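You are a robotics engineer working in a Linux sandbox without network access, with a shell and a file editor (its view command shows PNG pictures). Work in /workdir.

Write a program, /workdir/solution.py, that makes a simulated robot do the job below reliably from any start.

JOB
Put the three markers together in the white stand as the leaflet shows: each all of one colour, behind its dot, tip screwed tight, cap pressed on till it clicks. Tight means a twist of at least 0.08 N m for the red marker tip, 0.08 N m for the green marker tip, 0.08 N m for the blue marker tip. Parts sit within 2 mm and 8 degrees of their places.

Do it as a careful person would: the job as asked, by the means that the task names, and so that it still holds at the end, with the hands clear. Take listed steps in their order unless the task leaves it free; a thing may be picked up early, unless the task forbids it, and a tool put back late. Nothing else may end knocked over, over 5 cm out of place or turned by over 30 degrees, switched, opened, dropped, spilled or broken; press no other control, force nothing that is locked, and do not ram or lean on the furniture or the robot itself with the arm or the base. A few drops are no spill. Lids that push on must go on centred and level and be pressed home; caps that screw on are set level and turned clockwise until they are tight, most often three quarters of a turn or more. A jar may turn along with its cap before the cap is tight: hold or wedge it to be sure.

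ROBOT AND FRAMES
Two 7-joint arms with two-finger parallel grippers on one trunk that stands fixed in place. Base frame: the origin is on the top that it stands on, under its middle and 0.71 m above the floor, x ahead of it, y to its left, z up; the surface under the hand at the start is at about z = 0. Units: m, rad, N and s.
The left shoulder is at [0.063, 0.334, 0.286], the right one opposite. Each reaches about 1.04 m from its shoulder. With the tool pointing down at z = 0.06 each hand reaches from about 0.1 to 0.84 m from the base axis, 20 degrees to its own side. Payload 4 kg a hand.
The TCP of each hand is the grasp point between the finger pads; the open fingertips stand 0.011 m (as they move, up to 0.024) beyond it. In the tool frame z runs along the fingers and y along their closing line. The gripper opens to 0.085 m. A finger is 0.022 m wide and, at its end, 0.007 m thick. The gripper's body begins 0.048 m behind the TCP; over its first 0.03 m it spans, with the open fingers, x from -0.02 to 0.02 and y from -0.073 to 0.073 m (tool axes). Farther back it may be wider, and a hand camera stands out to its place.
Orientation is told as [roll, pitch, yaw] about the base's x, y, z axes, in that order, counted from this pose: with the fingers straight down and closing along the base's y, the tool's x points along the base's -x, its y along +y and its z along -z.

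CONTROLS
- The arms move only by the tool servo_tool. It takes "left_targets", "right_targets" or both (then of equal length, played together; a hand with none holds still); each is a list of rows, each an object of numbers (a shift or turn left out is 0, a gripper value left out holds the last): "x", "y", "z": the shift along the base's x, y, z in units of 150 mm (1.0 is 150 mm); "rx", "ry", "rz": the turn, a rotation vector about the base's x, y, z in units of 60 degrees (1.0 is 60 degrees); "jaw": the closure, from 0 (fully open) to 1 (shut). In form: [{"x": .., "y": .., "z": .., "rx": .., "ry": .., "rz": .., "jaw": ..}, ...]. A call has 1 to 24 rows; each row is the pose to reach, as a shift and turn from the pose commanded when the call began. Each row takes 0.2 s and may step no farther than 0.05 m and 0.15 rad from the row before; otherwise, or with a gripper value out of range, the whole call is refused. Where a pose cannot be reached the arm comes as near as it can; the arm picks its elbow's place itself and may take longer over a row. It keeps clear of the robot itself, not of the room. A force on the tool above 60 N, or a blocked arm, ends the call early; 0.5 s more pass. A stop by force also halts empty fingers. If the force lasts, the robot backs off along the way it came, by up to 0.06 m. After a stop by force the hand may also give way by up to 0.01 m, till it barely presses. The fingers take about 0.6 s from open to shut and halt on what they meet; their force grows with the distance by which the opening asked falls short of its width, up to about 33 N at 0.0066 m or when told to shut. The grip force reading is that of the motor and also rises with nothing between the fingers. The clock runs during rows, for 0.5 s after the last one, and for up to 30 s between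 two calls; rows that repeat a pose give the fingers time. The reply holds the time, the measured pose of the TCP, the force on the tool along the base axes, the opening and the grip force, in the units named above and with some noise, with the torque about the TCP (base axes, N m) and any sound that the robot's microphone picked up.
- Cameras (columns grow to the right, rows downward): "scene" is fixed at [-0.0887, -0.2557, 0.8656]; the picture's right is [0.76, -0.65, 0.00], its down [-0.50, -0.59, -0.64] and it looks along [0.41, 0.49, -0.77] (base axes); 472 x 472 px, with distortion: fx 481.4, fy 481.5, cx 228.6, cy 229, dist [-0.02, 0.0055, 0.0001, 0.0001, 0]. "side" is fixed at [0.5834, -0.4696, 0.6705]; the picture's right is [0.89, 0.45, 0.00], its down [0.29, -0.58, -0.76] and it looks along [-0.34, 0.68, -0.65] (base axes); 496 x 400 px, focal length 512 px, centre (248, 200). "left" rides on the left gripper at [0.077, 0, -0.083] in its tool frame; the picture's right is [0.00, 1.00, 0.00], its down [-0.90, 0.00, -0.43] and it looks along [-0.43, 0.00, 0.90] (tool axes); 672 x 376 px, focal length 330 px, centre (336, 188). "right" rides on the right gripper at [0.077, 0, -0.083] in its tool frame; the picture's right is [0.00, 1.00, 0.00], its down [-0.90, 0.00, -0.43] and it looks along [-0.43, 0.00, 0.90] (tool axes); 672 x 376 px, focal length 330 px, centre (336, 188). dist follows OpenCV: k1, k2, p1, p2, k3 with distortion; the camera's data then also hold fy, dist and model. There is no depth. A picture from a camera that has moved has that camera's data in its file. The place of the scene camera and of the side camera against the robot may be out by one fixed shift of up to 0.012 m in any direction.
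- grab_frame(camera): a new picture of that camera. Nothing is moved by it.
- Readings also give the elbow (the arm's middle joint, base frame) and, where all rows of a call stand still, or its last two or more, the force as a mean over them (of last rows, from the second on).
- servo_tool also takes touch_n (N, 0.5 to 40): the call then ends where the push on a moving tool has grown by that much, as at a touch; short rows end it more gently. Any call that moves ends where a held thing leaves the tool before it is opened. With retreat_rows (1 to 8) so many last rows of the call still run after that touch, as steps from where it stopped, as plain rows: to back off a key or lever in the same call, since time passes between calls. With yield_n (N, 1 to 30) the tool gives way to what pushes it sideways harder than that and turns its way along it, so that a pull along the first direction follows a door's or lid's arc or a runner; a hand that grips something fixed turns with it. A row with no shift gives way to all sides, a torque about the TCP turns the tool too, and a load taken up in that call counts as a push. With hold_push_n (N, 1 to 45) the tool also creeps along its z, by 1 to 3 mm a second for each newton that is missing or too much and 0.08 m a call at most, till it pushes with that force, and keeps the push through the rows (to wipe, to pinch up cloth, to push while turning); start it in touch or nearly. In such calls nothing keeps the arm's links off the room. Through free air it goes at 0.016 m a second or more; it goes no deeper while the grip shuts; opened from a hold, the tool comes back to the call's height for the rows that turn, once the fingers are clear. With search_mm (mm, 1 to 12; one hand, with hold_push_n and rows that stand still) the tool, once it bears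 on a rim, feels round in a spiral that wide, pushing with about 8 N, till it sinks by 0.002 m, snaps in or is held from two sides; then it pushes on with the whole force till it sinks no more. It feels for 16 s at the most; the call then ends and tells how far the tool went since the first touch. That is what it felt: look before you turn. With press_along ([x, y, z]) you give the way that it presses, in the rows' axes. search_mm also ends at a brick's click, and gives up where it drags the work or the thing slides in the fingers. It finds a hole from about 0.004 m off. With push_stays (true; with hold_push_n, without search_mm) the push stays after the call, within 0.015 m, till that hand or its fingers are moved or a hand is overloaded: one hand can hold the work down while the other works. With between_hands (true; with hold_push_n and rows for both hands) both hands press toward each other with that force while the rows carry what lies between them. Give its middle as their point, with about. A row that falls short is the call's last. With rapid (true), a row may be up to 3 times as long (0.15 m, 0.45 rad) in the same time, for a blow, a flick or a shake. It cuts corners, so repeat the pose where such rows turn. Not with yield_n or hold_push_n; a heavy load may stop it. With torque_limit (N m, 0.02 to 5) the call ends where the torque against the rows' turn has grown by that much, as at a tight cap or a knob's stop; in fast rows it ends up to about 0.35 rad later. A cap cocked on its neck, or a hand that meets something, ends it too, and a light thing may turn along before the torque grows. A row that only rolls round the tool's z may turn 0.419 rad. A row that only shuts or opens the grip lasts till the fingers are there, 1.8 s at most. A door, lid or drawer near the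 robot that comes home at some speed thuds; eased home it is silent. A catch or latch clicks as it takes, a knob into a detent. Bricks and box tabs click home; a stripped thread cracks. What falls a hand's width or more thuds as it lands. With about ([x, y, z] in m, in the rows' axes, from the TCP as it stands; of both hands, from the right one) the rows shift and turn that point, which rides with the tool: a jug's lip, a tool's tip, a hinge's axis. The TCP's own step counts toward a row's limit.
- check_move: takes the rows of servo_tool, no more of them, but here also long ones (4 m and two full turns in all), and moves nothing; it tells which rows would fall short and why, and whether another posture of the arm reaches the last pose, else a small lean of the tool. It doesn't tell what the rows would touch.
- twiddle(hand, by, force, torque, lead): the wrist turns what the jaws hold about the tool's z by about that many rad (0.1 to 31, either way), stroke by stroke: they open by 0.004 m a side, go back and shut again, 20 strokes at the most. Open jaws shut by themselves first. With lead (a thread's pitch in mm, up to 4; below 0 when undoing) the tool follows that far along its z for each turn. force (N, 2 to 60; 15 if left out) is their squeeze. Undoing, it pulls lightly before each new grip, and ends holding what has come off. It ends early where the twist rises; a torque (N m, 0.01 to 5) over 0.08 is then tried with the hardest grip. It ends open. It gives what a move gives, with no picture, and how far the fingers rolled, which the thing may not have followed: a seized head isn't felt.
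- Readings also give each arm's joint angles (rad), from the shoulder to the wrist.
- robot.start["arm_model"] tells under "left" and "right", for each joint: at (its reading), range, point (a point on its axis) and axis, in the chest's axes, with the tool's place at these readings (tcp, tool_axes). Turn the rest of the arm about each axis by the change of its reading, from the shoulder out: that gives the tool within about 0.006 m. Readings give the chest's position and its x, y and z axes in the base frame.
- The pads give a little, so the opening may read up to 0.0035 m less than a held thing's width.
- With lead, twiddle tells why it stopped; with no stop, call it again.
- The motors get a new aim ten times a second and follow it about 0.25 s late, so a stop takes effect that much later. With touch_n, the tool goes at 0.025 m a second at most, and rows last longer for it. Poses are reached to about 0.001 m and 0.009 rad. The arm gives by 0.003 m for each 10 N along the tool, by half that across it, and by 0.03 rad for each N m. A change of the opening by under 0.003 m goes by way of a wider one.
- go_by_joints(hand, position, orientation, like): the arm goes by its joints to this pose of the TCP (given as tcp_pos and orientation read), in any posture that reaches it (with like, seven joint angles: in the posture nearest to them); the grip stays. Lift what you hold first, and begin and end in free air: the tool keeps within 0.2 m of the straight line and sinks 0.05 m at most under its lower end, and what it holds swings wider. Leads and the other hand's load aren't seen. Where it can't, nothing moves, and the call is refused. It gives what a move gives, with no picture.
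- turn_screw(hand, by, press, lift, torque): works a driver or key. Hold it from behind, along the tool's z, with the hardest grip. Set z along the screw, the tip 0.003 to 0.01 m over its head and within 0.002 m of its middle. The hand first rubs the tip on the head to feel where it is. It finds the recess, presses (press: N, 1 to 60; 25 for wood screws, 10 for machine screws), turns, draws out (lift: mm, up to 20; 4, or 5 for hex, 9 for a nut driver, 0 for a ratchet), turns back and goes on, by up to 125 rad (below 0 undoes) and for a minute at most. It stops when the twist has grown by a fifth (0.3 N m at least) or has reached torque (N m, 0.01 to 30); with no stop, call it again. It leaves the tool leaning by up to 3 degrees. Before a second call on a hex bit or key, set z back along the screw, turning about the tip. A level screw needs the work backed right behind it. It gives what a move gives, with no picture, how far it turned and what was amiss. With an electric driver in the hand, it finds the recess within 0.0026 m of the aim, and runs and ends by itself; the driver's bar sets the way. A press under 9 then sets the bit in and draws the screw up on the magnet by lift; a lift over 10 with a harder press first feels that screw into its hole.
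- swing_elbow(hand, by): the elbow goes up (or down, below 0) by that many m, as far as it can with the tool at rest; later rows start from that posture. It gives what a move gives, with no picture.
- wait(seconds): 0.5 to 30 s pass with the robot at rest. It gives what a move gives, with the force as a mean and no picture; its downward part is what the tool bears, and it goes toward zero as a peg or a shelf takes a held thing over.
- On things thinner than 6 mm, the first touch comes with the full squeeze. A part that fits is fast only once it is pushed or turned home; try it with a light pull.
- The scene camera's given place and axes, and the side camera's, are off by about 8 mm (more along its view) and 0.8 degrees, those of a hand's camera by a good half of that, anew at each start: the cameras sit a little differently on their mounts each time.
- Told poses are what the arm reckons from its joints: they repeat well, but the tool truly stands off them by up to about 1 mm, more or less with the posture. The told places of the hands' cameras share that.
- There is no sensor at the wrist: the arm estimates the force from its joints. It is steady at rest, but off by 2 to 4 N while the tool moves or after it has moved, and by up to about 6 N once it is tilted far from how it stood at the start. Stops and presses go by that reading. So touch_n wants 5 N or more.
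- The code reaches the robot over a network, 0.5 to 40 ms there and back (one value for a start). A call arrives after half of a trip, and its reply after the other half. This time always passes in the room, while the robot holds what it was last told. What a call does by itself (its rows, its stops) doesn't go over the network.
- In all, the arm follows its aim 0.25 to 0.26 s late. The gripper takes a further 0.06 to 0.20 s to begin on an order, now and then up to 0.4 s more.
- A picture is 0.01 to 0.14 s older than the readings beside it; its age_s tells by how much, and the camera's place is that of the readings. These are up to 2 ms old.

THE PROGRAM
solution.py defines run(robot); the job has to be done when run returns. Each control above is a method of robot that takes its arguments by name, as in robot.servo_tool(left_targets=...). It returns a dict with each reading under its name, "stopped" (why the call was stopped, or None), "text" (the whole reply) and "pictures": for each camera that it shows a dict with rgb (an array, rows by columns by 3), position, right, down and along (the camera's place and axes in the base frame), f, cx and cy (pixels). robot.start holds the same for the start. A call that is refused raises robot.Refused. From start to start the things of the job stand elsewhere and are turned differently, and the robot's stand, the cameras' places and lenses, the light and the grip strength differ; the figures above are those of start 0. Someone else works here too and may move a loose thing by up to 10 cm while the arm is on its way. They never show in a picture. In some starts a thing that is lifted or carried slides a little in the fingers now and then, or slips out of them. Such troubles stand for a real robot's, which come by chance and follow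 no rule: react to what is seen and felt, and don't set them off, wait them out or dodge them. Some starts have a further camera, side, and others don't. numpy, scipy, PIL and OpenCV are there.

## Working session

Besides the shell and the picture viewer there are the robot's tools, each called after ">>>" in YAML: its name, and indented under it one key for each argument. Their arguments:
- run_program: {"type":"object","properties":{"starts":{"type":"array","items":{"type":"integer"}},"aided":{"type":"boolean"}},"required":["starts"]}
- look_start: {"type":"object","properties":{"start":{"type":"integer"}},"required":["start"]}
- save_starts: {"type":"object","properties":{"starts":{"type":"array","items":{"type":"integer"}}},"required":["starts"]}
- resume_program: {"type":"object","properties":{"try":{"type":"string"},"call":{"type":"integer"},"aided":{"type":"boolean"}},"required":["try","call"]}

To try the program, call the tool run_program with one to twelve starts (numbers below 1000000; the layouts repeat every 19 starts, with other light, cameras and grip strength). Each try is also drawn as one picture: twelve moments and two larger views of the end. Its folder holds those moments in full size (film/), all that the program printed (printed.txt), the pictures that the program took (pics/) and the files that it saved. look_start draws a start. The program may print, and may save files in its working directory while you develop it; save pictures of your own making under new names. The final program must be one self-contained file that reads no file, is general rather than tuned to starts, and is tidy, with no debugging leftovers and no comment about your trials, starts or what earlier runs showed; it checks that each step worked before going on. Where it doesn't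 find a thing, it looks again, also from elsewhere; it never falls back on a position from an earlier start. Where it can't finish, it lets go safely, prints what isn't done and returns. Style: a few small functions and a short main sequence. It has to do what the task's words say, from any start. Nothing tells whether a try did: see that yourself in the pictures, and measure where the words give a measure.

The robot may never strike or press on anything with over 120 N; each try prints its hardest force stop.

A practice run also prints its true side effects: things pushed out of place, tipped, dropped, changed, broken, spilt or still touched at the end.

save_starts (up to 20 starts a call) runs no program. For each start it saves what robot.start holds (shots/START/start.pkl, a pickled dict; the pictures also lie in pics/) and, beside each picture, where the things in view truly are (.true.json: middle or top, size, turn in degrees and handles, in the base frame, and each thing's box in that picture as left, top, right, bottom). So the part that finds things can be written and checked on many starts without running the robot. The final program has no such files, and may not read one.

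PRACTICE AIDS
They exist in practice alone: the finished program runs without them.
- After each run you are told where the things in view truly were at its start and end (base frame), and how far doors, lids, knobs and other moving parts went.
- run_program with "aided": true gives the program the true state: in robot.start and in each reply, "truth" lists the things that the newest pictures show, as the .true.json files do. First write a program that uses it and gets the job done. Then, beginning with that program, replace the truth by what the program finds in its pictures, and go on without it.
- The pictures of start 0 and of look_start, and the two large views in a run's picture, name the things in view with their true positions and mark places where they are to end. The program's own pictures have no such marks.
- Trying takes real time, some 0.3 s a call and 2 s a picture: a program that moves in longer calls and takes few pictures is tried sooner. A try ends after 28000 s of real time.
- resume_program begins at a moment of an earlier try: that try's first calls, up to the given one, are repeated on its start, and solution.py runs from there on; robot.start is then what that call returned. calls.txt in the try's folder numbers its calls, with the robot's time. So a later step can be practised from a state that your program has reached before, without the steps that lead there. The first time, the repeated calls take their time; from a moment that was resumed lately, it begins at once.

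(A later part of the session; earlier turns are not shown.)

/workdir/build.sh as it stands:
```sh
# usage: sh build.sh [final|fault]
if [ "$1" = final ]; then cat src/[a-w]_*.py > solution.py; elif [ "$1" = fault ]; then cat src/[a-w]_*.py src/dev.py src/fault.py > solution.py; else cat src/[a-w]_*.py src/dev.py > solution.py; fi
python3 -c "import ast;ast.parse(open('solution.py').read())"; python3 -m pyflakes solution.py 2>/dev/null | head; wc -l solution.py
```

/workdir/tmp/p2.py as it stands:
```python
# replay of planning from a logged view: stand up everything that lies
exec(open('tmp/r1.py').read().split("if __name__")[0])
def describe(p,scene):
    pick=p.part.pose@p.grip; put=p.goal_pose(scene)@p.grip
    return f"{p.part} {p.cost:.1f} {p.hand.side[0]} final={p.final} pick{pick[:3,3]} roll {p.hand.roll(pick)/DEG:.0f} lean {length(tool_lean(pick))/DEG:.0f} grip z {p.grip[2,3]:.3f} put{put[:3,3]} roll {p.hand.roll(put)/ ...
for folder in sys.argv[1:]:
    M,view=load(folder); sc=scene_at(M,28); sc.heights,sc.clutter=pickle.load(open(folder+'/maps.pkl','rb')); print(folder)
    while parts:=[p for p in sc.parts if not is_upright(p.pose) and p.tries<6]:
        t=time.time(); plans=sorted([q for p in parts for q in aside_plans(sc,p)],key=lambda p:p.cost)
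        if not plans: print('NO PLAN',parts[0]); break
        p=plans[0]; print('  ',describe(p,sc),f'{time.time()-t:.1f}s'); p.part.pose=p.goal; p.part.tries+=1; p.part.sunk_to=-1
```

```bash
cd /workdir && export OMP_NUM_THREADS=1; ./py tmp/p2.py runs/015_start21[24] | cut -c1-170; sh build.sh fault
```

```text
runs/015_start212
   red barrel 14.6 r final=False pick[ 0.211 -0.126  0.044] roll 208 lean 44 grip z 0.028 put[ 0.545 -0.116  0.028] roll 270 lean 45 goaltilt 0 axis [0. 0. 1.] 1.1s
   blue cap 22.6 l final=False pick[ 0.231 -0.078  0.044] roll 148 lean 17 grip z 0.004 put[0.44  0.233 0.028] roll 116 lean 15 goaltilt 90 axis [0. 1. 0.] 0.5s
   blue cap 12.6 l final=False pick[0.44  0.264 0.027] roll 248 lean 45 grip z 0.035 put[0.433 0.273 0.035] roll 284 lean 45 goaltilt 0 axis [0. 0. 1.] 0.5s
runs/015_start214
   blue barrel 22.9 l final=False pick[0.483 0.057 0.041] roll 169 lean 0 grip z 0.012 put[0.475 0.181 0.041] roll 110 lean 0 goaltilt 90 axis [-0. -1.  0.] 1.0s
   blue barrel 12.4 r final=False pick[0.475 0.131 0.027] roll 239 lean 45 grip z 0.063 put[0.461 0.18  0.063] roll 289 lean 45 goaltilt 0 axis [0. 0. 1.] 0.9s
   green barrel 25.2 r final=False pick[ 0.51  -0.096  0.037] roll 239 lean 44 grip z 0.000 put[ 0.521 -0.492  0.037] roll 285 lean 45 goaltilt 90 axis [0.5   0.866 0.   
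   green barrel 12.6 r final=False pick[ 0.552 -0.438  0.027] roll 232 lean 45 grip z 0.063 put[ 0.533 -0.457  0.063] roll 250 lean 45 goaltilt 0 axis [0. 0. 1.] 0.5s
1628 solution.py
```

>>> run_program:
  starts: [104,112,115,116,117,119,120,122]
  aided: true

```text
start 104: the program ran to its end; ended at 1045 s after 606 calls; force stops 0; side effects: frosted pen/cap was pushed out of place; picture: runs/017_start104/film.png
truly, at the start (base frame, m): marker stand middle [0.3, -0.038, 0.029], turned 91.0 degrees; red marker barrel middle [0.518, 0.064, 0.049], turned 107.0 degrees; red ink cartridge middle [0.379, 0.011, 0.049], turned -90.0 degrees; green marker barrel middle [0.333, 0.168, 0.049], turned 159.0 degrees; green ink cartridge middle [0.447, 0.012, 0.049], turned -90.0 degrees; blue marker barrel middle [0.446, 0.232, 0.013], turned -2.0 degrees; blue ink cartridge middle [0.38, -0.053, 0.049], turned -90.0 degrees; red marker tip middle [0.38, -0.117, 0.038], turned -90.0 degrees; red marker cap middle [0.227, 0.011, 0.035], turned -90.0 degrees; green marker tip middle [0.21, -0.067, 0.04], turned -178.0 degrees; green marker cap middle [0.379, 0.075, 0.035], turned -90.0 degrees; blue marker tip middle [0.227, 0.075, 0.038], turned -90.0 degrees; blue marker cap middle [0.228, -0.117, 0.035], turned -90.0 degrees; marker leaflet middle [0.659, 0.124, 0.133], turned -93.0 degrees; olive gel pen cap middle [0.45, 0.164, 0.004], turned 81.0 degrees; frosted gel pen cap middle [0.369, 0.187, 0.004], turned -102.0 degrees
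truly, at the end (base frame, m): marker stand middle [0.3, -0.038, 0.029], turned 91.0 degrees; red marker barrel middle [0.295, -0.096, 0.073], turned 90.0 degrees; red ink cartridge middle [0.294, -0.096, 0.088], turned -99.0 degrees; green marker barrel middle [0.293, -0.038, 0.073], turned 91.0 degrees; green ink cartridge middle [0.293, -0.039, 0.088], turned -99.0 degrees; blue marker barrel middle [0.292, 0.02, 0.073], turned 91.0 degrees; blue ink cartridge middle [0.292, 0.021, 0.088], turned -121.0 degrees; red marker tip middle [0.295, -0.096, 0.136], turned 89.0 degrees; red marker cap middle [0.295, -0.096, 0.149], turned -167.0 degrees; green marker tip middle [0.293, -0.038, 0.136], turned -79.0 degrees; green marker cap middle [0.293, -0.038, 0.149], turned -94.0 degrees; blue marker tip middle [0.292, 0.02, 0.136], turned 43.0 degrees; blue marker cap middle [0.292, 0.02, 0.149], turned -27.0 degrees; pen holder middle [0.477, 0.575, 0.051], turned -84.0 degrees; thick black marker middle [0.332, 0.503, 0.008], turned -97.0 degrees; grey rollerball pen middle [0.334, 0.565, 0.005], turned -92.0 degrees
made-up slip
the blue cartridge does not show where it was
made-up slip
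the blue cartridge does not show where it was
made-up slip
All three markers are put together.
time 1044.6 views 107 tries [1, 1, 5, 1, 1, 11, 1, 1, 1, 1, 1, 1]

start 112: the program ran to its end; ended at 864 s after 488 calls; force stops 0; side effects: none; picture: runs/017_start112/film.png
truly, at the start (base frame, m): marker stand middle [0.249, 0.06, 0.029], turned -90.0 degrees; red marker barrel middle [0.198, -0.062, 0.029], turned 168.0 degrees; red ink cartridge middle [0.327, 0.092, 0.049], turned -90.0 degrees; green marker barrel middle [0.319, -0.125, 0.049], turned -59.0 degrees; green ink cartridge middle [0.395, 0.092, 0.049], turned -90.0 degrees; blue marker barrel middle [0.453, 0.075, 0.049], turned -123.0 degrees; blue ink cartridge middle [0.327, 0.028, 0.049], turned -90.0 degrees; red marker tip middle [0.327, -0.036, 0.038], turned -90.0 degrees; red marker cap middle [0.182, 0.107, 0.037], turned -2.0 degrees; green marker tip middle [0.175, 0.028, 0.038], turned -90.0 degrees; green marker cap middle [0.327, 0.156, 0.035], turned -90.0 degrees; blue marker tip middle [0.175, 0.156, 0.038], turned -90.0 degrees; blue marker cap middle [0.171, -0.022, 0.037], turned -104.0 degrees; marker leaflet middle [0.603, 0.182, 0.133], turned -92.0 degrees; olive gel pen cap middle [0.4, 0.214, 0.004], turned 81.0 degrees; frosted gel pen cap middle [0.319, 0.237, 0.004], turned -102.0 degrees
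truly, at the end (base frame, m): marker stand middle [0.249, 0.06, 0.029], turned -90.0 degrees; red marker barrel middle [0.255, 0.118, 0.073], turned -92.0 degrees; red ink cartridge middle [0.256, 0.118, 0.088], turned -90.0 degrees; green marker barrel middle [0.255, 0.061, 0.073], turned -90.0 degrees; green ink cartridge middle [0.255, 0.06, 0.088], turned -109.0 degrees; blue marker barrel middle [0.255, 0.003, 0.073], turned -90.0 degrees; blue ink cartridge middle [0.254, 0.003, 0.088], turned -101.0 degrees; red marker tip middle [0.255, 0.118, 0.136], turned -165.0 degrees; red marker cap middle [0.255, 0.118, 0.149], turned -45.0 degrees; green marker tip middle [0.255, 0.061, 0.136], turned 95.0 degrees; green marker cap middle [0.255, 0.061, 0.149], turned -121.0 degrees; blue marker tip middle [0.255, 0.003, 0.136], turned 101.0 degrees; blue marker cap middle [0.255, 0.003, 0.149], turned -60.0 degrees; pen holder middle [0.427, 0.626, 0.051], turned -83.0 degrees; black brush pen middle [0.323, 0.534, 0.005], turned -98.0 degrees; black double marker middle [0.317, 0.522, 0.005], turned -99.0 degrees
truly, parts that move: right table drawer slides from 0 (shut) to 280 (open) mm: 0 at the start, 0 to 0 on the way, 0 at the end
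the blue barrel does not show where it was
made-up slip
the red tip does not show where it was
All three markers are put together.
time 864.2 views 89 tries [2, 3, 3, 1, 1, 1, 3, 1, 1, 1, 1, 1]

start 115: the program ran to its end; ended at 1164 s after 735 calls; force stops 0; side effects: none; picture: runs/017_start115/film.png
truly, at the start (base frame, m): marker stand middle [0.293, -0.012, 0.029], turned -93.0 degrees; red marker barrel middle [0.464, 0.228, 0.013], turned -105.0 degrees; red ink cartridge middle [0.373, 0.015, 0.049], turned -93.0 degrees; green marker barrel middle [0.516, 0.099, 0.049], turned 159.0 degrees; green ink cartridge middle [0.44, 0.011, 0.049], turned -93.0 degrees; blue marker barrel middle [0.294, 0.162, 0.049], turned -54.0 degrees; blue ink cartridge middle [0.369, -0.049, 0.049], turned -93.0 degrees; red marker tip middle [0.365, -0.113, 0.038], turned -93.0 degrees; red marker cap middle [0.221, 0.024, 0.035], turned -93.0 degrees; green marker tip middle [0.217, -0.04, 0.038], turned -93.0 degrees; green marker cap middle [0.376, 0.079, 0.035], turned -93.0 degrees; blue marker tip middle [0.237, 0.107, 0.04], turned -179.0 degrees; blue marker cap middle [0.213, -0.104, 0.035], turned -93.0 degrees; phone stand middle [0.452, -0.223, 0.037], turned -114.0 degrees; marker leaflet middle [0.665, 0.186, 0.133], turned -84.0 degrees; olive gel pen cap middle [0.45, 0.164, 0.004], turned 81.0 degrees
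truly, at the end (base frame, m): marker stand middle [0.293, -0.012, 0.029], turned -93.0 degrees; red marker barrel middle [0.303, 0.045, 0.073], turned -94.0 degrees; red ink cartridge middle [0.303, 0.044, 0.088], turned -153.0 degrees; green marker barrel middle [0.299, -0.013, 0.073], turned -94.0 degrees; green ink cartridge middle [0.299, -0.013, 0.088], turned -149.0 degrees; blue marker barrel middle [0.242, -0.035, 0.029], turned -177.0 degrees; blue ink cartridge middle [0.369, -0.05, 0.049], turned -93.0 degrees; red marker tip middle [0.303, 0.045, 0.136], turned 93.0 degrees; red marker cap middle [0.303, 0.045, 0.149], turned -123.0 degrees; green marker tip middle [0.299, -0.013, 0.136], turned 142.0 degrees; green marker cap middle [0.299, -0.013, 0.149], turned -34.0 degrees; blue marker tip middle [0.237, 0.107, 0.04], turned -179.0 degrees; blue marker cap middle [0.214, -0.104, 0.035], turned -93.0 degrees; pen holder middle [0.477, 0.575, 0.051], turned -84.0 degrees; thick black marker middle [0.332, 0.503, 0.008], turned -97.0 degrees; grey rollerball pen middle [0.334, 0.565, 0.005], turned -92.0 degrees
made-up slip
the hand met something at the blue barrel
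the hand met something at the blue barrel
the hand met something at the blue barrel
the hand met something at the blue barrel
the hand met something at the blue barrel
the hand met something at the blue barrel
the hand met something at the blue barrel
the hand met something at the blue barrel
the hand met something at the blue barrel
the red cartridge does not show where it was
made-up slip
made-up slip
the hand met something at the green cap
Not done: blue barrel, blue cartridge, blue tip, blue cap
time 1163.9 views 138 tries [2, 1, 20, 3, 3, 0, 1, 1, 0, 1, 7, 0]

start 116: the program ran to its end; ended at 1014 s after 584 calls; force stops 0; side effects: wm cap blue on the floor; picture: runs/017_start116/film.png
truly, at the start (base frame, m): marker stand middle [0.299, 0.01, 0.029], turned -90.0 degrees; red marker barrel middle [0.336, -0.149, 0.049], turned -177.0 degrees; red ink cartridge middle [0.377, 0.042, 0.049], turned -90.0 degrees; green marker barrel middle [0.515, 0.16, 0.049], turned 32.0 degrees; green ink cartridge middle [0.445, 0.042, 0.049], turned -90.0 degrees; blue marker barrel middle [0.446, -0.086, 0.059], turned 91.0 degrees; blue ink cartridge middle [0.377, -0.022, 0.049], turned -90.0 degrees; red marker tip middle [0.364, -0.104, 0.04], turned -100.0 degrees; red marker cap middle [0.225, 0.042, 0.035], turned -90.0 degrees; green marker tip middle [0.225, -0.022, 0.038], turned -90.0 degrees; green marker cap middle [0.377, 0.106, 0.035], turned -90.0 degrees; blue marker tip middle [0.225, 0.106, 0.038], turned -90.0 degrees; blue marker cap middle [0.225, -0.086, 0.035], turned -90.0 degrees; olive gel pen cap middle [0.45, 0.164, 0.004], turned 81.0 degrees; frosted gel pen cap middle [0.369, 0.187, 0.004], turned -102.0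 degrees; thick marker cap middle [0.342, 0.212, 0.007], turned -125.0 degrees
truly, at the end (base frame, m): marker stand middle [0.299, 0.01, 0.029], turned -90.0 degrees; red marker barrel middle [0.305, 0.068, 0.073], turned -90.0 degrees; red ink cartridge middle [0.305, 0.068, 0.088], turned -92.0 degrees; green marker barrel middle [0.305, 0.01, 0.073], turned -90.0 degrees; green ink cartridge middle [0.305, 0.01, 0.088], turned -110.0 degrees; blue marker barrel middle [0.305, -0.048, 0.073], turned -89.0 degrees; blue ink cartridge middle [0.305, -0.048, 0.088], turned -104.0 degrees; red marker tip middle [0.305, 0.068, 0.136], turned 35.0 degrees; red marker cap middle [0.305, 0.068, 0.149], turned -119.0 degrees; green marker tip middle [0.305, 0.01, 0.136], turned 78.0 degrees; green marker cap middle [0.305, 0.01, 0.149], turned -120.0 degrees; blue marker tip middle [0.305, -0.048, 0.136], turned 96.0 degrees; blue marker cap middle [-0.076, 0.206, -0.697], turned -27.0 degrees; pen holder middle [0.477, 0.575, 0.051], turned -84.0 degrees; thick black marker middle [0.332, 0.503, 0.008], turned -97.0 degrees; grey rollerball pen middle [0.334, 0.565, 0.005], turned -92.0 degrees
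made-up slip
made-up slip
made-up slip
the blue cap was not found
the blue cap was not found
the blue cap was not found
Not done: blue cap
time 1013.5 views 123 tries [1, 1, 1, 1, 1, 1, 1, 1, 1, 3, 1, 24]

start 117: the program ran to its end; ended at 1033 s after 613 calls; force stops 0; side effects: none; picture: runs/017_start117/film.png
truly, at the start (base frame, m): marker stand middle [0.299, 0.01, 0.029], turned -90.0 degrees; red marker barrel middle [0.204, -0.107, 0.029], turned -165.0 degrees; red ink cartridge middle [0.377, 0.042, 0.049], turned -90.0 degrees; green marker barrel middle [0.502, 0.148, 0.049], turned -173.0 degrees; green ink cartridge middle [0.445, 0.042, 0.049], turned -90.0 degrees; blue marker barrel middle [0.221, 0.164, 0.049], turned 59.0 degrees; blue ink cartridge middle [0.377, -0.022, 0.049], turned -90.0 degrees; red marker tip middle [0.377, -0.086, 0.038], turned -90.0 degrees; red marker cap middle [0.218, 0.043, 0.036], turned -90.0 degrees; green marker tip middle [0.225, -0.022, 0.038], turned -90.0 degrees; green marker cap middle [0.377, 0.106, 0.035], turned -90.0 degrees; blue marker tip middle [0.225, 0.106, 0.038], turned -90.0 degrees; blue marker cap middle [0.235, -0.062, 0.029], turned -15.0 degrees; olive gel pen cap middle [0.45, 0.164, 0.004], turned 81.0 degrees; frosted gel pen cap middle [0.369, 0.187, 0.004], turned -102.0 degrees; thick marker cap middle [0.342, 0.212, 0.007], turned -125.0 degrees
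truly, at the end (base frame, m): marker stand middle [0.299, 0.01, 0.029], turned -90.0 degrees; red marker barrel middle [0.305, 0.068, 0.073], turned -92.0 degrees; red ink cartridge middle [0.305, 0.068, 0.088], turned -81.0 degrees; green marker barrel middle [0.305, 0.01, 0.073], turned -90.0 degrees; green ink cartridge middle [0.304, 0.01, 0.088], turned -97.0 degrees; blue marker barrel middle [0.305, -0.048, 0.073], turned -89.0 degrees; blue ink cartridge middle [0.304, -0.049, 0.088], turned 20.0 degrees; red marker tip middle [0.305, 0.068, 0.136], turned -149.0 degrees; red marker cap middle [0.305, 0.068, 0.149], turned -47.0 degrees; green marker tip middle [0.305, 0.01, 0.136], turned 50.0 degrees; green marker cap middle [0.305, 0.01, 0.149], turned -120.0 degrees; blue marker tip middle [0.305, -0.048, 0.136], turned 100.0 degrees; blue marker cap middle [0.305, -0.048, 0.149], turned -164.0 degrees; pen holder middle [0.477, 0.575, 0.051], turned -84.0 degrees; thick black marker middle [0.332, 0.503, 0.008], turned -97.0 degrees; grey rollerball pen middle [0.334, 0.565, 0.005], turned -92.0 degrees
the red barrel does not show where it was
made-up slip
the blue barrel does not show where it was
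the blue barrel does not show where it was
the blue cartridge does not show where it was
made-up slip
All three markers are put together.
time 1033.3 views 110 tries [4, 1, 8, 1, 1, 3, 1, 3, 1, 1, 1, 3]

start 119: the program ran to its end; ended at 1186 s after 711 calls; force stops 1, the hardest at 60 N; side effects: none; picture: runs/017_start119/film.png
truly, at the start (base frame, m): marker stand middle [0.287, -0.09, 0.029], turned -94.0 degrees; red marker barrel middle [0.326, -0.236, 0.049], turned 99.0 degrees; red ink cartridge middle [0.377, -0.058, 0.049], turned -90.0 degrees; green marker barrel middle [0.529, -0.053, 0.013], turned 66.0 degrees; green ink cartridge middle [0.445, -0.058, 0.049], turned -90.0 degrees; blue marker barrel middle [0.508, 0.031, 0.013], turned -135.0 degrees; blue ink cartridge middle [0.377, -0.122, 0.049], turned -90.0 degrees; red marker tip middle [0.377, -0.186, 0.038], turned -90.0 degrees; red marker cap middle [0.225, -0.058, 0.035], turned -90.0 degrees; green marker tip middle [0.225, -0.122, 0.038], turned -90.0 degrees; green marker cap middle [0.377, 0.006, 0.035], turned -90.0 degrees; blue marker tip middle [0.225, 0.006, 0.038], turned -90.0 degrees; blue marker cap middle [0.225, -0.186, 0.035], turned -90.0 degrees; phone stand middle [0.452, -0.323, 0.037], turned -114.0 degrees; marker leaflet middle [0.654, 0.092, 0.133], turned -91.0 degrees; olive gel pen cap middle [0.446, 0.067, 0.004], turned 86.0 degrees
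truly, at the end (base frame, m): marker stand middle [0.287, -0.09, 0.029], turned -94.0 degrees; red marker barrel middle [0.297, -0.033, 0.073], turned -95.0 degrees; red ink cartridge middle [0.297, -0.033, 0.088], turned -45.0 degrees; green marker barrel middle [0.293, -0.09, 0.073], turned -94.0 degrees; green ink cartridge middle [0.293, -0.09, 0.088], turned 64.0 degrees; blue marker barrel middle [0.289, -0.148, 0.073], turned -93.0 degrees; blue ink cartridge middle [0.289, -0.148, 0.088], turned -16.0 degrees; red marker tip middle [0.297, -0.033, 0.136], turned -162.0 degrees; red marker cap middle [0.297, -0.033, 0.149], turned -45.0 degrees; green marker tip middle [0.293, -0.09, 0.136], turned 133.0 degrees; green marker cap middle [0.293, -0.09, 0.149], turned -134.0 degrees; blue marker tip middle [0.289, -0.148, 0.136], turned 100.0 degrees; blue marker cap middle [0.289, -0.148, 0.149], turned -32.0 degrees; pen holder middle [0.477, 0.475, 0.051], turned -84.0 degrees; grey rollerball pen middle [0.334, 0.465, 0.005], turned -92.0 degrees; olive gel pen middle [0.333, 0.429, 0.004], turned -94.0 degrees
truly, parts that move: right table drawer slides from 0 (shut) to 280 (open) mm: 0 at the start, 0 to 0 on the way, 0 at the end
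the green barrel does not show where it was
made-up slip
the blue barrel does not show where it was
made-up slip
the red barrel does not show where it was
made-up slip
the green cartridge does not show where it was
the blue cartridge does not show where it was
the green cap does not show where it was
the left hand did not get there: stopped in row 2 (left hand): the force on the tool passed its limit at 60 N (the readings are from after the stop); the commanded pose is now the measured one
the red cap does not show where it was
All three markers are put together.
time 1185.7 views 127 tries [3, 5, 9, 3, 3, 3, 1, 1, 1, 4, 3, 1]

start 120: the program ran to its end; ended at 892 s after 507 calls; force stops 0; side effects: none; picture: runs/017_start120/film.png
truly, at the start (base frame, m): marker stand middle [0.293, 0.002, 0.029], turned -91.0 degrees; red marker barrel middle [0.502, 0.109, 0.049], turned -65.0 degrees; red ink cartridge middle [0.371, 0.032, 0.049], turned -91.0 degrees; green marker barrel middle [0.279, 0.182, 0.049], turned 79.0 degrees; green ink cartridge middle [0.439, 0.03, 0.049], turned -91.0 degrees; blue marker barrel middle [0.328, 0.161, 0.049], turned 23.0 degrees; blue ink cartridge middle [0.37, -0.032, 0.049], turned -91.0 degrees; red marker tip middle [0.369, -0.096, 0.038], turned -91.0 degrees; red marker cap middle [0.21, 0.025, 0.037], turned 114.0 degrees; green marker tip middle [0.218, -0.029, 0.038], turned -91.0 degrees; green marker cap middle [0.373, 0.096, 0.035], turned -91.0 degrees; blue marker tip middle [0.221, 0.099, 0.038], turned -91.0 degrees; blue marker cap middle [0.225, -0.108, 0.037], turned -167.0 degrees; marker leaflet middle [0.652, 0.143, 0.133], turned -91.0 degrees; olive gel pen cap middle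 [0.45, 0.164, 0.004], turned 81.0 degrees; phone stand middle [0.452, -0.223, 0.037], turned -114.0 degrees
truly, at the end (base frame, m): marker stand middle [0.293, 0.002, 0.029], turned -91.0 degrees; red marker barrel middle [0.3, 0.06, 0.073], turned -93.0 degrees; red ink cartridge middle [0.301, 0.06, 0.088], turned -107.0 degrees; green marker barrel middle [0.299, 0.002, 0.073], turned -93.0 degrees; green ink cartridge middle [0.299, 0.002, 0.088], turned -115.0 degrees; blue marker barrel middle [0.298, -0.057, 0.073], turned -92.0 degrees; blue ink cartridge middle [0.297, -0.056, 0.088], turned 127.0 degrees; red marker tip middle [0.3, 0.06, 0.136], turned 121.0 degrees; red marker cap middle [0.3, 0.06, 0.149], turned 57.0 degrees; green marker tip middle [0.299, 0.002, 0.136], turned 57.0 degrees; green marker cap middle [0.299, 0.002, 0.149], turned -119.0 degrees; blue marker tip middle [0.298, -0.057, 0.136], turned 78.0 degrees; blue marker cap middle [0.298, -0.057, 0.149], turned -167.0 degrees; pen holder middle [0.477, 0.575, 0.051], turned -84.0 degrees; thick black marker middle [0.332, 0.503, 0.008], turned -97.0 degrees; wooden pen tray middle [0.285, -0.55, 0.012], turned 0.0 degrees
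the blue cartridge does not show where it was
the red cartridge slipped out of the fingers
the red cap does not show where it was
All three markers are put together.
time 892.0 views 93 tries [1, 1, 1, 4, 1, 3, 1, 1, 1, 3, 1, 1]

start 122: the program ran to its end; ended at 1255 s after 802 calls; force stops 0; side effects: none; picture: runs/017_start122/film.png
truly, at the start (base frame, m): marker stand middle [0.299, 0.11, 0.029], turned -90.0 degrees; red marker barrel middle [0.298, -0.071, 0.049], turned -149.0 degrees; red ink cartridge middle [0.377, 0.142, 0.049], turned -90.0 degrees; green marker barrel middle [0.505, 0.006, 0.049], turned 143.0 degrees; green ink cartridge middle [0.445, 0.142, 0.049], turned -90.0 degrees; blue marker barrel middle [0.512, 0.095, 0.049], turned -94.0 degrees; blue ink cartridge middle [0.377, 0.078, 0.049], turned -90.0 degrees; red marker tip middle [0.377, 0.014, 0.038], turned -90.0 degrees; red marker cap middle [0.214, 0.155, 0.037], turned -144.0 degrees; green marker tip middle [0.225, 0.078, 0.038], turned -90.0 degrees; green marker cap middle [0.361, 0.213, 0.029], turned -102.0 degrees; blue marker tip middle [0.216, 0.206, 0.04], turned -121.0 degrees; blue marker cap middle [0.225, 0.014, 0.035], turned -90.0 degrees; phone stand middle [0.452, -0.123, 0.037], turned -114.0 degrees; marker leaflet middle [0.658, 0.249, 0.133], turned -90.0 degrees; olive gel pen cap middle [0.45, 0.264, 0.004], turned 81.0 degrees
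truly, at the end (base frame, m): marker stand middle [0.299, 0.11, 0.029], turned -90.0 degrees; red marker barrel middle [0.305, 0.168, 0.073], turned -90.0 degrees; red ink cartridge middle [0.305, 0.168, 0.088], turned -21.0 degrees; green marker barrel middle [0.305, 0.11, 0.073], turned -88.0 degrees; green ink cartridge middle [0.306, 0.11, 0.088], turned 14.0 degrees; blue marker barrel middle [0.305, 0.052, 0.073], turned -89.0 degrees; blue ink cartridge middle [0.305, 0.053, 0.088], turned -108.0 degrees; red marker tip middle [0.305, 0.168, 0.136], turned 126.0 degrees; red marker cap middle [0.305, 0.168, 0.149], turned -6.0 degrees; green marker tip middle [0.305, 0.11, 0.136], turned 86.0 degrees; green marker cap middle [0.305, 0.11, 0.149], turned 11.0 degrees; blue marker tip middle [0.305, 0.052, 0.136], turned 50.0 degrees; blue marker cap middle [0.305, 0.052, 0.149], turned -121.0 degrees; black sign pen middle [0.357, 0.539, 0.005], turned -99.0 degrees; grey twin-tip pen middle [0.337, 0.556, 0.004], turned -100.0 degrees; peach gel pen middle [0.346, 0.565, 0.005], turned -99.0 degrees
truly, parts that move: right table drawer slides from 0 (shut) to 280 (open) mm: 0 at the start, 0 to 0 on the way, 0 at the end
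the red barrel does not show where it was
made-up slip
the red cartridge does not show where it was
made-up slip
made-up slip
the red cap did not go in
the red cap did not go in
the red cap does not show where it was
All three markers are put together.
time 1255.1 views 134 tries [5, 1, 1, 3, 5, 1, 3, 1, 1, 11, 2, 1]
```

```bash
cd /workdir; ls; wc -l src/*.py; ls runs | tail -20; cat build.sh
```

```text
ba0.py
build.sh
data
devlib.py
dv.py
exp.py
final_v1.py
lab.py
mont.py
pics
py
runs
shots
solution.py
src
src_v1
src_v2
src_v3
start0
tmp
truth.py
  107 src/a_geom.py
  117 src/b_shapes.py
  120 src/c_view.py
  114 src/d_fit.py
   88 src/dev.py
  107 src/e_search.py
  105 src/f_map.py
   31 src/fault.py
  163 src/m_hand.py
  101 src/n_scene.py
  144 src/o_look.py
  157 src/p_plan.py
  213 src/s_skills.py
   61 src/w_main.py
 1628 total
015_start218
015_start221
015_start222
015_start226
016_start104
016_start107
016_start109
016_start110
016_start111
016_start112
016_start113
016_start114
017_start104
017_start112
017_start115
017_start116
017_start117
017_start119
017_start120
017_start122
# usage: sh build.sh [final|fault]
if [ "$1" = final ]; then cat src/[a-w]_*.py > solution.py; elif [ "$1" = fault ]; then cat src/[a-w]_*.py src/dev.py src/fault.py > solution.py; else cat src/[a-w]_*.py src/dev.py > solution.py; fi
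python3 -c "import ast;ast.parse(open('solution.py').read())"; python3 -m pyflakes solution.py 2>/dev/null | head; wc -l solution.py
```

```bash
cd /workdir; cat src/w_main.py src/s_skills.py
```

```text
# ---------------------------------------------------------------- the job

MOST_ATTEMPTS = 70


def withdraw(scene):
    for hand in scene.hands:
        if not hand.parked:
            let_go(hand)
            hand.park()


def went_through(scene, action, *arguments):
    try:
        action(scene, *arguments)
        return True
    except (Trouble, scene.hands[0].robot.Refused) as trouble:
        print(trouble)
        return False


def attempt(scene, action, *arguments):
    """Does one thing and tells whether it went through; if not, makes the hands safe."""
    if went_through(scene, action, *arguments):
        return True
    if not any(went_through(scene, remedy) for remedy in (recover, recover, withdraw, withdraw)):
        raise Trouble("the hands could not get clear")
    return False


def due_parts(scene):
    """The parts that the leaflet's earliest open step still needs."""
    due = [part for part in scene.parts if scene.is_due(part)]
    return [part for part in due if part.kind == due[0].kind]


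def assemble(scene):
    """Finds what is lost and stands up what lies, then takes the leaflet's steps in their order."""
    if not any(attempt(scene, survey) for _ in range(3)):
        raise Trouble("the table could not be surveyed")
    for _ in range(MOST_ATTEMPTS):
        loose = [part for part in scene.parts if not part.done and part.tries < MOST_TRIES]
        due = due_parts(scene)
        if not due:
            return
        if lost := [part for part in loose if part.lost]:
            attempt(scene, find_again, lost[0])
        elif fallen := [part for part in loose if not is_upright(part.pose)]:
            attempt(scene, move_part, fallen, False)
        elif attempt(scene, move_part, due, True) and all(part.done for part in due):
            attempt(scene, inspect, due[0].kind)


def run(robot):
    scene = Scene(robot)
    went_through(scene, assemble)
    went_through(scene, withdraw)
    missing = [str(part) for part in scene.parts if not part.done]
    print("Not done: " + ", ".join(missing) if missing else "All three markers are put together.")


# ---------------------------------------------------------------- handling one part

# Above the goal: where a part may first touch, where the hand aims, and up to where it counts as in.
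DEPTHS = {"barrel": (0.018, -0.002, 0.009), "cartridge": (0.077, 0.008, 0.03), "tip": (0.021, 0.001, 0.008),
          "cap": (0.034, -0.008, 0.008), "table": (BOARD_TOP, -0.0015, 0.02)}
PUSH = {"barrel": 14, "cartridge": 8, "tip": 8, "cap": 12, "table": 8}
HOVER = 0.042
THREAD_PITCH = 2
THREAD_DEPTH = 0.005
TIGHT_TORQUE = 0.16
STROKE_START = 255 * DEG


def pose_below(scene, hand, part):
    """The pose of a part as a look from just above it has it."""
    views, trial = [hand.look()], part.at(part.pose, part.sunk_to)
    if settle(views, trial, scene.things(part), (4, 4, 0.7, 2, 2, 5)) < 0.3:
        part.lost = True
        raise Trouble(f"the {part} does not show where it was")
    return straightened(trial.pose, 0.7 * part.size) if tilt_of(trial.pose) < 3 * DEG else trial.pose


def come_down(plan, height):
    if plan.hand.lower(height)["stopped"] and plan.hand.pose[2, 3] > height + 0.003:
        plan.part.lost = True
        raise Trouble(f"the hand met something at the {plan.part}")


def approach(scene, plan):
    """Comes down over the part with two looks at it, and tells whether it lies as the plan has it."""
    hand, part = plan.hand, plan.part
    planned = part.pose @ plan.grip
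    travel(scene, hand, shifted(planned, UP * 0.08), opening_for(part))
    part.pose = pose_below(scene, hand, part)
    if not is_near(part.pose @ plan.grip, planned, 0.005, 10):
        return False
    come_down(plan, planned[2, 3] + HOVER)
    return is_near(pose_below(scene, hand, part) @ plan.grip, part.pose @ plan.grip, 0.005, 20)


def pick_up(plan):
    hand, part = plan.hand, plan.part
    pick = part.pose @ plan.grip
    hand.go_exactly(shifted(pick, UP * HOVER))
    part.lost = True
    come_down(plan, pick[2, 3])
    hand.grip(0)
    if abs(hand.width - 2 * RADIUS[part.kind]) > 0.005:
        raise Trouble(f"the fingers missed the {part}")
    hand.load, hand.load_in_tool = part, inverse(plan.grip)
    part.lost, part.sunk_to, part.screwed, part.tried_picks = False, -1.0, 0.0, ()
    hand.move(shifted(hand.pose, UP * 0.03), step=0.015)


def check_hold(hand):
    if hand.width < RADIUS[hand.load.kind]:
        raise Trouble(f"the {hand.load} slipped out of the fingers")


def see_load(scene, hand, views):
    """Finds how the part sits in the fingers, where it may have slid or swung. Tells whether it shows."""
    part, others = hand.load, scene.things(hand.load)
    closing, pads = hand.pose[:3, 1], placed(hand.pose, UP * 0.015)
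    best, best_score = None, 0.3
    for slide, swing in itertools.product((0, 0.009), (0, -14 * DEG, 14 * DEG)):
        trial = part.at(frame(pads - UP * slide, closing * swing) @ frame(-pads) @ part.pose)
        axes = np.transpose([np.cross(closing, trial.pose[:3, 2]), closing, trial.pose[:3, 2]])
        fit(views, [trial], (1, 0.7, 3, 0.5, 5, 10 if part.kind == "barrel" else 0.1), others, (14, 8, 5, 3, 2, 2), axes, pads)
        score = likeness(views, trial, others)[0]
        if score > best_score + 0.03:
            best, best_score = trial, score
        if best_score > 0.65:
            break
    if best:
        part.pose, hand.load_in_tool = best.pose, inverse(hand.pose) @ best.pose
    return best is not None


def see_seat(scene, part, views):
    """Finds the stand, and the marker that the part goes on, as this hand's camera has them."""
    if not follow_stand(scene, views):
        follow_stand(scene, views_around(scene, placed(scene.stand.pose, (-0.1, 0, 0))))
        return False
    if marker := [thing for thing in scene.marker(part.colour) if thing in scene.things()]:
        fit(views, marker, (1.5, 1.5, 0.2, 0.3, 0.3, 0.1), scene.things(*marker), reaches=(5, 3, 2))
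    return True


def clicked(reply):
    return "snap" in reply["text"]


def put(scene, plan):
    """Lowers the held part to its goal by touch and lets go. Returns the reply of the last move down."""
    hand, part = plan.hand, plan.part
    job = part.kind if plan.final else "table"
    first_touch, aim, slack = DEPTHS[job]
    for _ in range(4):
        travel(scene, hand, shifted(plan.goal_pose(scene) @ inverse(hand.load_in_tool), UP * (first_touch + 0.07)))
        views = [hand.look()]
        check_hold(hand)
        if not see_load(scene, hand, views) and plan.final:
            raise Trouble(f"the {part} does not show in the fingers")
        if plan.final and not see_seat(scene, part, views):
            continue
        goal = plan.goal_pose(scene)
        tool = goal @ inverse(hand.load_in_tool)
        hand.go_exactly(shifted(tool, UP * (first_touch + 0.005)))
        reply = hand.lower(tool[2, 3] + aim, PUSH[job])
        check_hold(hand)
        if hand.pose[2, 3] < tool[2, 3] + slack or (job == "cap" and clicked(reply)):
            hand.load, part.pose = None, shifted(goal, UP * (not plan.final) * max(0, hand.pose[2, 3] - tool[2, 3]))
            hand.grip(opening_for(part))
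            return reply
        hand.rise(tool[2, 3] + first_touch + 0.02)
    raise Trouble(f"the {part} did not go in")


def tighten(scene, hand, tip):
    """Screws on the tip that the open fingers stand around."""
    spot = scene.seat(tip)[:3, 3] + UP * (GRIP_HEIGHT["tip"] + THREAD_DEPTH)
    hand.go_exactly(tool_pose(spot, hand.bearing(tool_pose(spot)) + STROKE_START))
    for _ in range(4):
        reply = hand.use("twiddle", by=25, force=15, lead=THREAD_PITCH, torque=TIGHT_TORQUE)
        tip.screwed += reply["fingers rolled"]
        if "torque" in (reply["stopped"] or "") and reply["fingers rolled"] < 0.4:
            break
    else:
        raise Trouble(f"the {tip} did not get tight")
    if tip.screwed < 0.7 * THREAD_DEPTH / (THREAD_PITCH * MM) * 2 * np.pi:
        hand.use("twiddle", by=-tip.screwed - 2, force=15, lead=-THREAD_PITCH)
        tip.screwed = 0.0
        raise Trouble(f"the {tip} jammed on its thread")


def press_home(scene, hand, cap):
    """Presses on a cap with the shut fingertips."""
    top = scene.seat(cap)[:3, 3] + UP * (cap.size + fingertips(0))
    hand.rise(top[2] + 0.015)
    hand.grip(0)
    hand.go_exactly(tool_pose(top + UP * 0.015, tool_yaw(hand.pose)))
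    hand.lower(top[2] - 0.015, 25)


def rests_on_seat(scene, part, slack):
    """Whether a part is at its seat, at most so much too high, and a barrel's label is toward its dot."""
    offset = inverse(scene.seat(part)) @ part.pose
    facing = part.kind != "barrel" or offset[0, 0] > 0.9
    return is_upright(offset) and facing and length(offset[:2, 3]) < 0.005 and -0.004 < offset[2, 3] < slack


def fasten(scene, hand, part, has_clicked=False):
    """Finishes a part that rests on its seat, with the hand at it, and takes the hand away."""
    if part.kind == "tip":
        tighten(scene, hand, part)
    elif part.kind == "cap" and not has_clicked:
        press_home(scene, hand, part)
    part.done, part.sunk_to = True, SUNK_TO[part.kind]
    scene.move_stand(scene.stand.pose)
    hand.rise(hand.pose[2, 3] + 0.05)


def move_part(scene, parts, final):
    """Puts one of the parts in its place if that is asked for and can be done, else sets it in the clear."""
    for part in parts:
        if final and rests_on_seat(scene, part, DEPTHS[part.kind][2] + 0.002):
            hand, part.tries = scene.nearest_hand(part.middle), part.tries + 1
            travel(scene, hand, hand.rolled_at((*part.pose[:2, 3], 0.21), 180), opening_for(part))
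            return fasten(scene, hand, part)
    plan = best_plan(scene, parts, final)
    plan.part.tries += 1
    plan.part.tried_picks += (plan.part.pose @ plan.grip,)
    if approach(scene, plan):
        pick_up(plan)
        reply = put(scene, plan)
        if plan.final:
            fasten(scene, plan.hand, plan.part, clicked(reply))
        else:
            plan.hand.rise(plan.hand.pose[2, 3] + 0.05)


def recover(scene):
    """After trouble: sets down in the clear what a hand still holds, and takes the hand up."""
    for hand in scene.hands:
        if not hand.parked:
            hand.note(hand.robot.wait(seconds=0.5))
            if hand.load and hand.width > RADIUS[hand.load.kind]:
                hand.rise(hand.pose[2, 3] + 0.02)
                put(scene, best_plan(scene, [hand.load], final=False))
            let_go(hand)


def let_go(hand):
    """Lowers what the hand holds till it rests, wherever that is, opens the fingers and takes them up."""
    if part := hand.load:
        if hand.width > RADIUS[part.kind]:
            hand.lower(0.02)
        hand.load, part.lost = None, True
    hand.grip(max(hand.width, 0.035))
    hand.rise(0.2)


def inspect(scene, kind):
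    """Looks at the markers from two sides, and takes back each new part that is missing or sits amiss."""
    views = views_around(scene, scene.stand.middle, (90, 270))
    follow_stand(scene, views)
    for colour in COLOURS:
        for part in scene.marker(colour)[-1:]:
            if part.kind == kind:
                part.done = seen_at_seat(scene, views, part) and rests_on_seat(scene, part, 0.003)
    notice_changes(scene, views)
```

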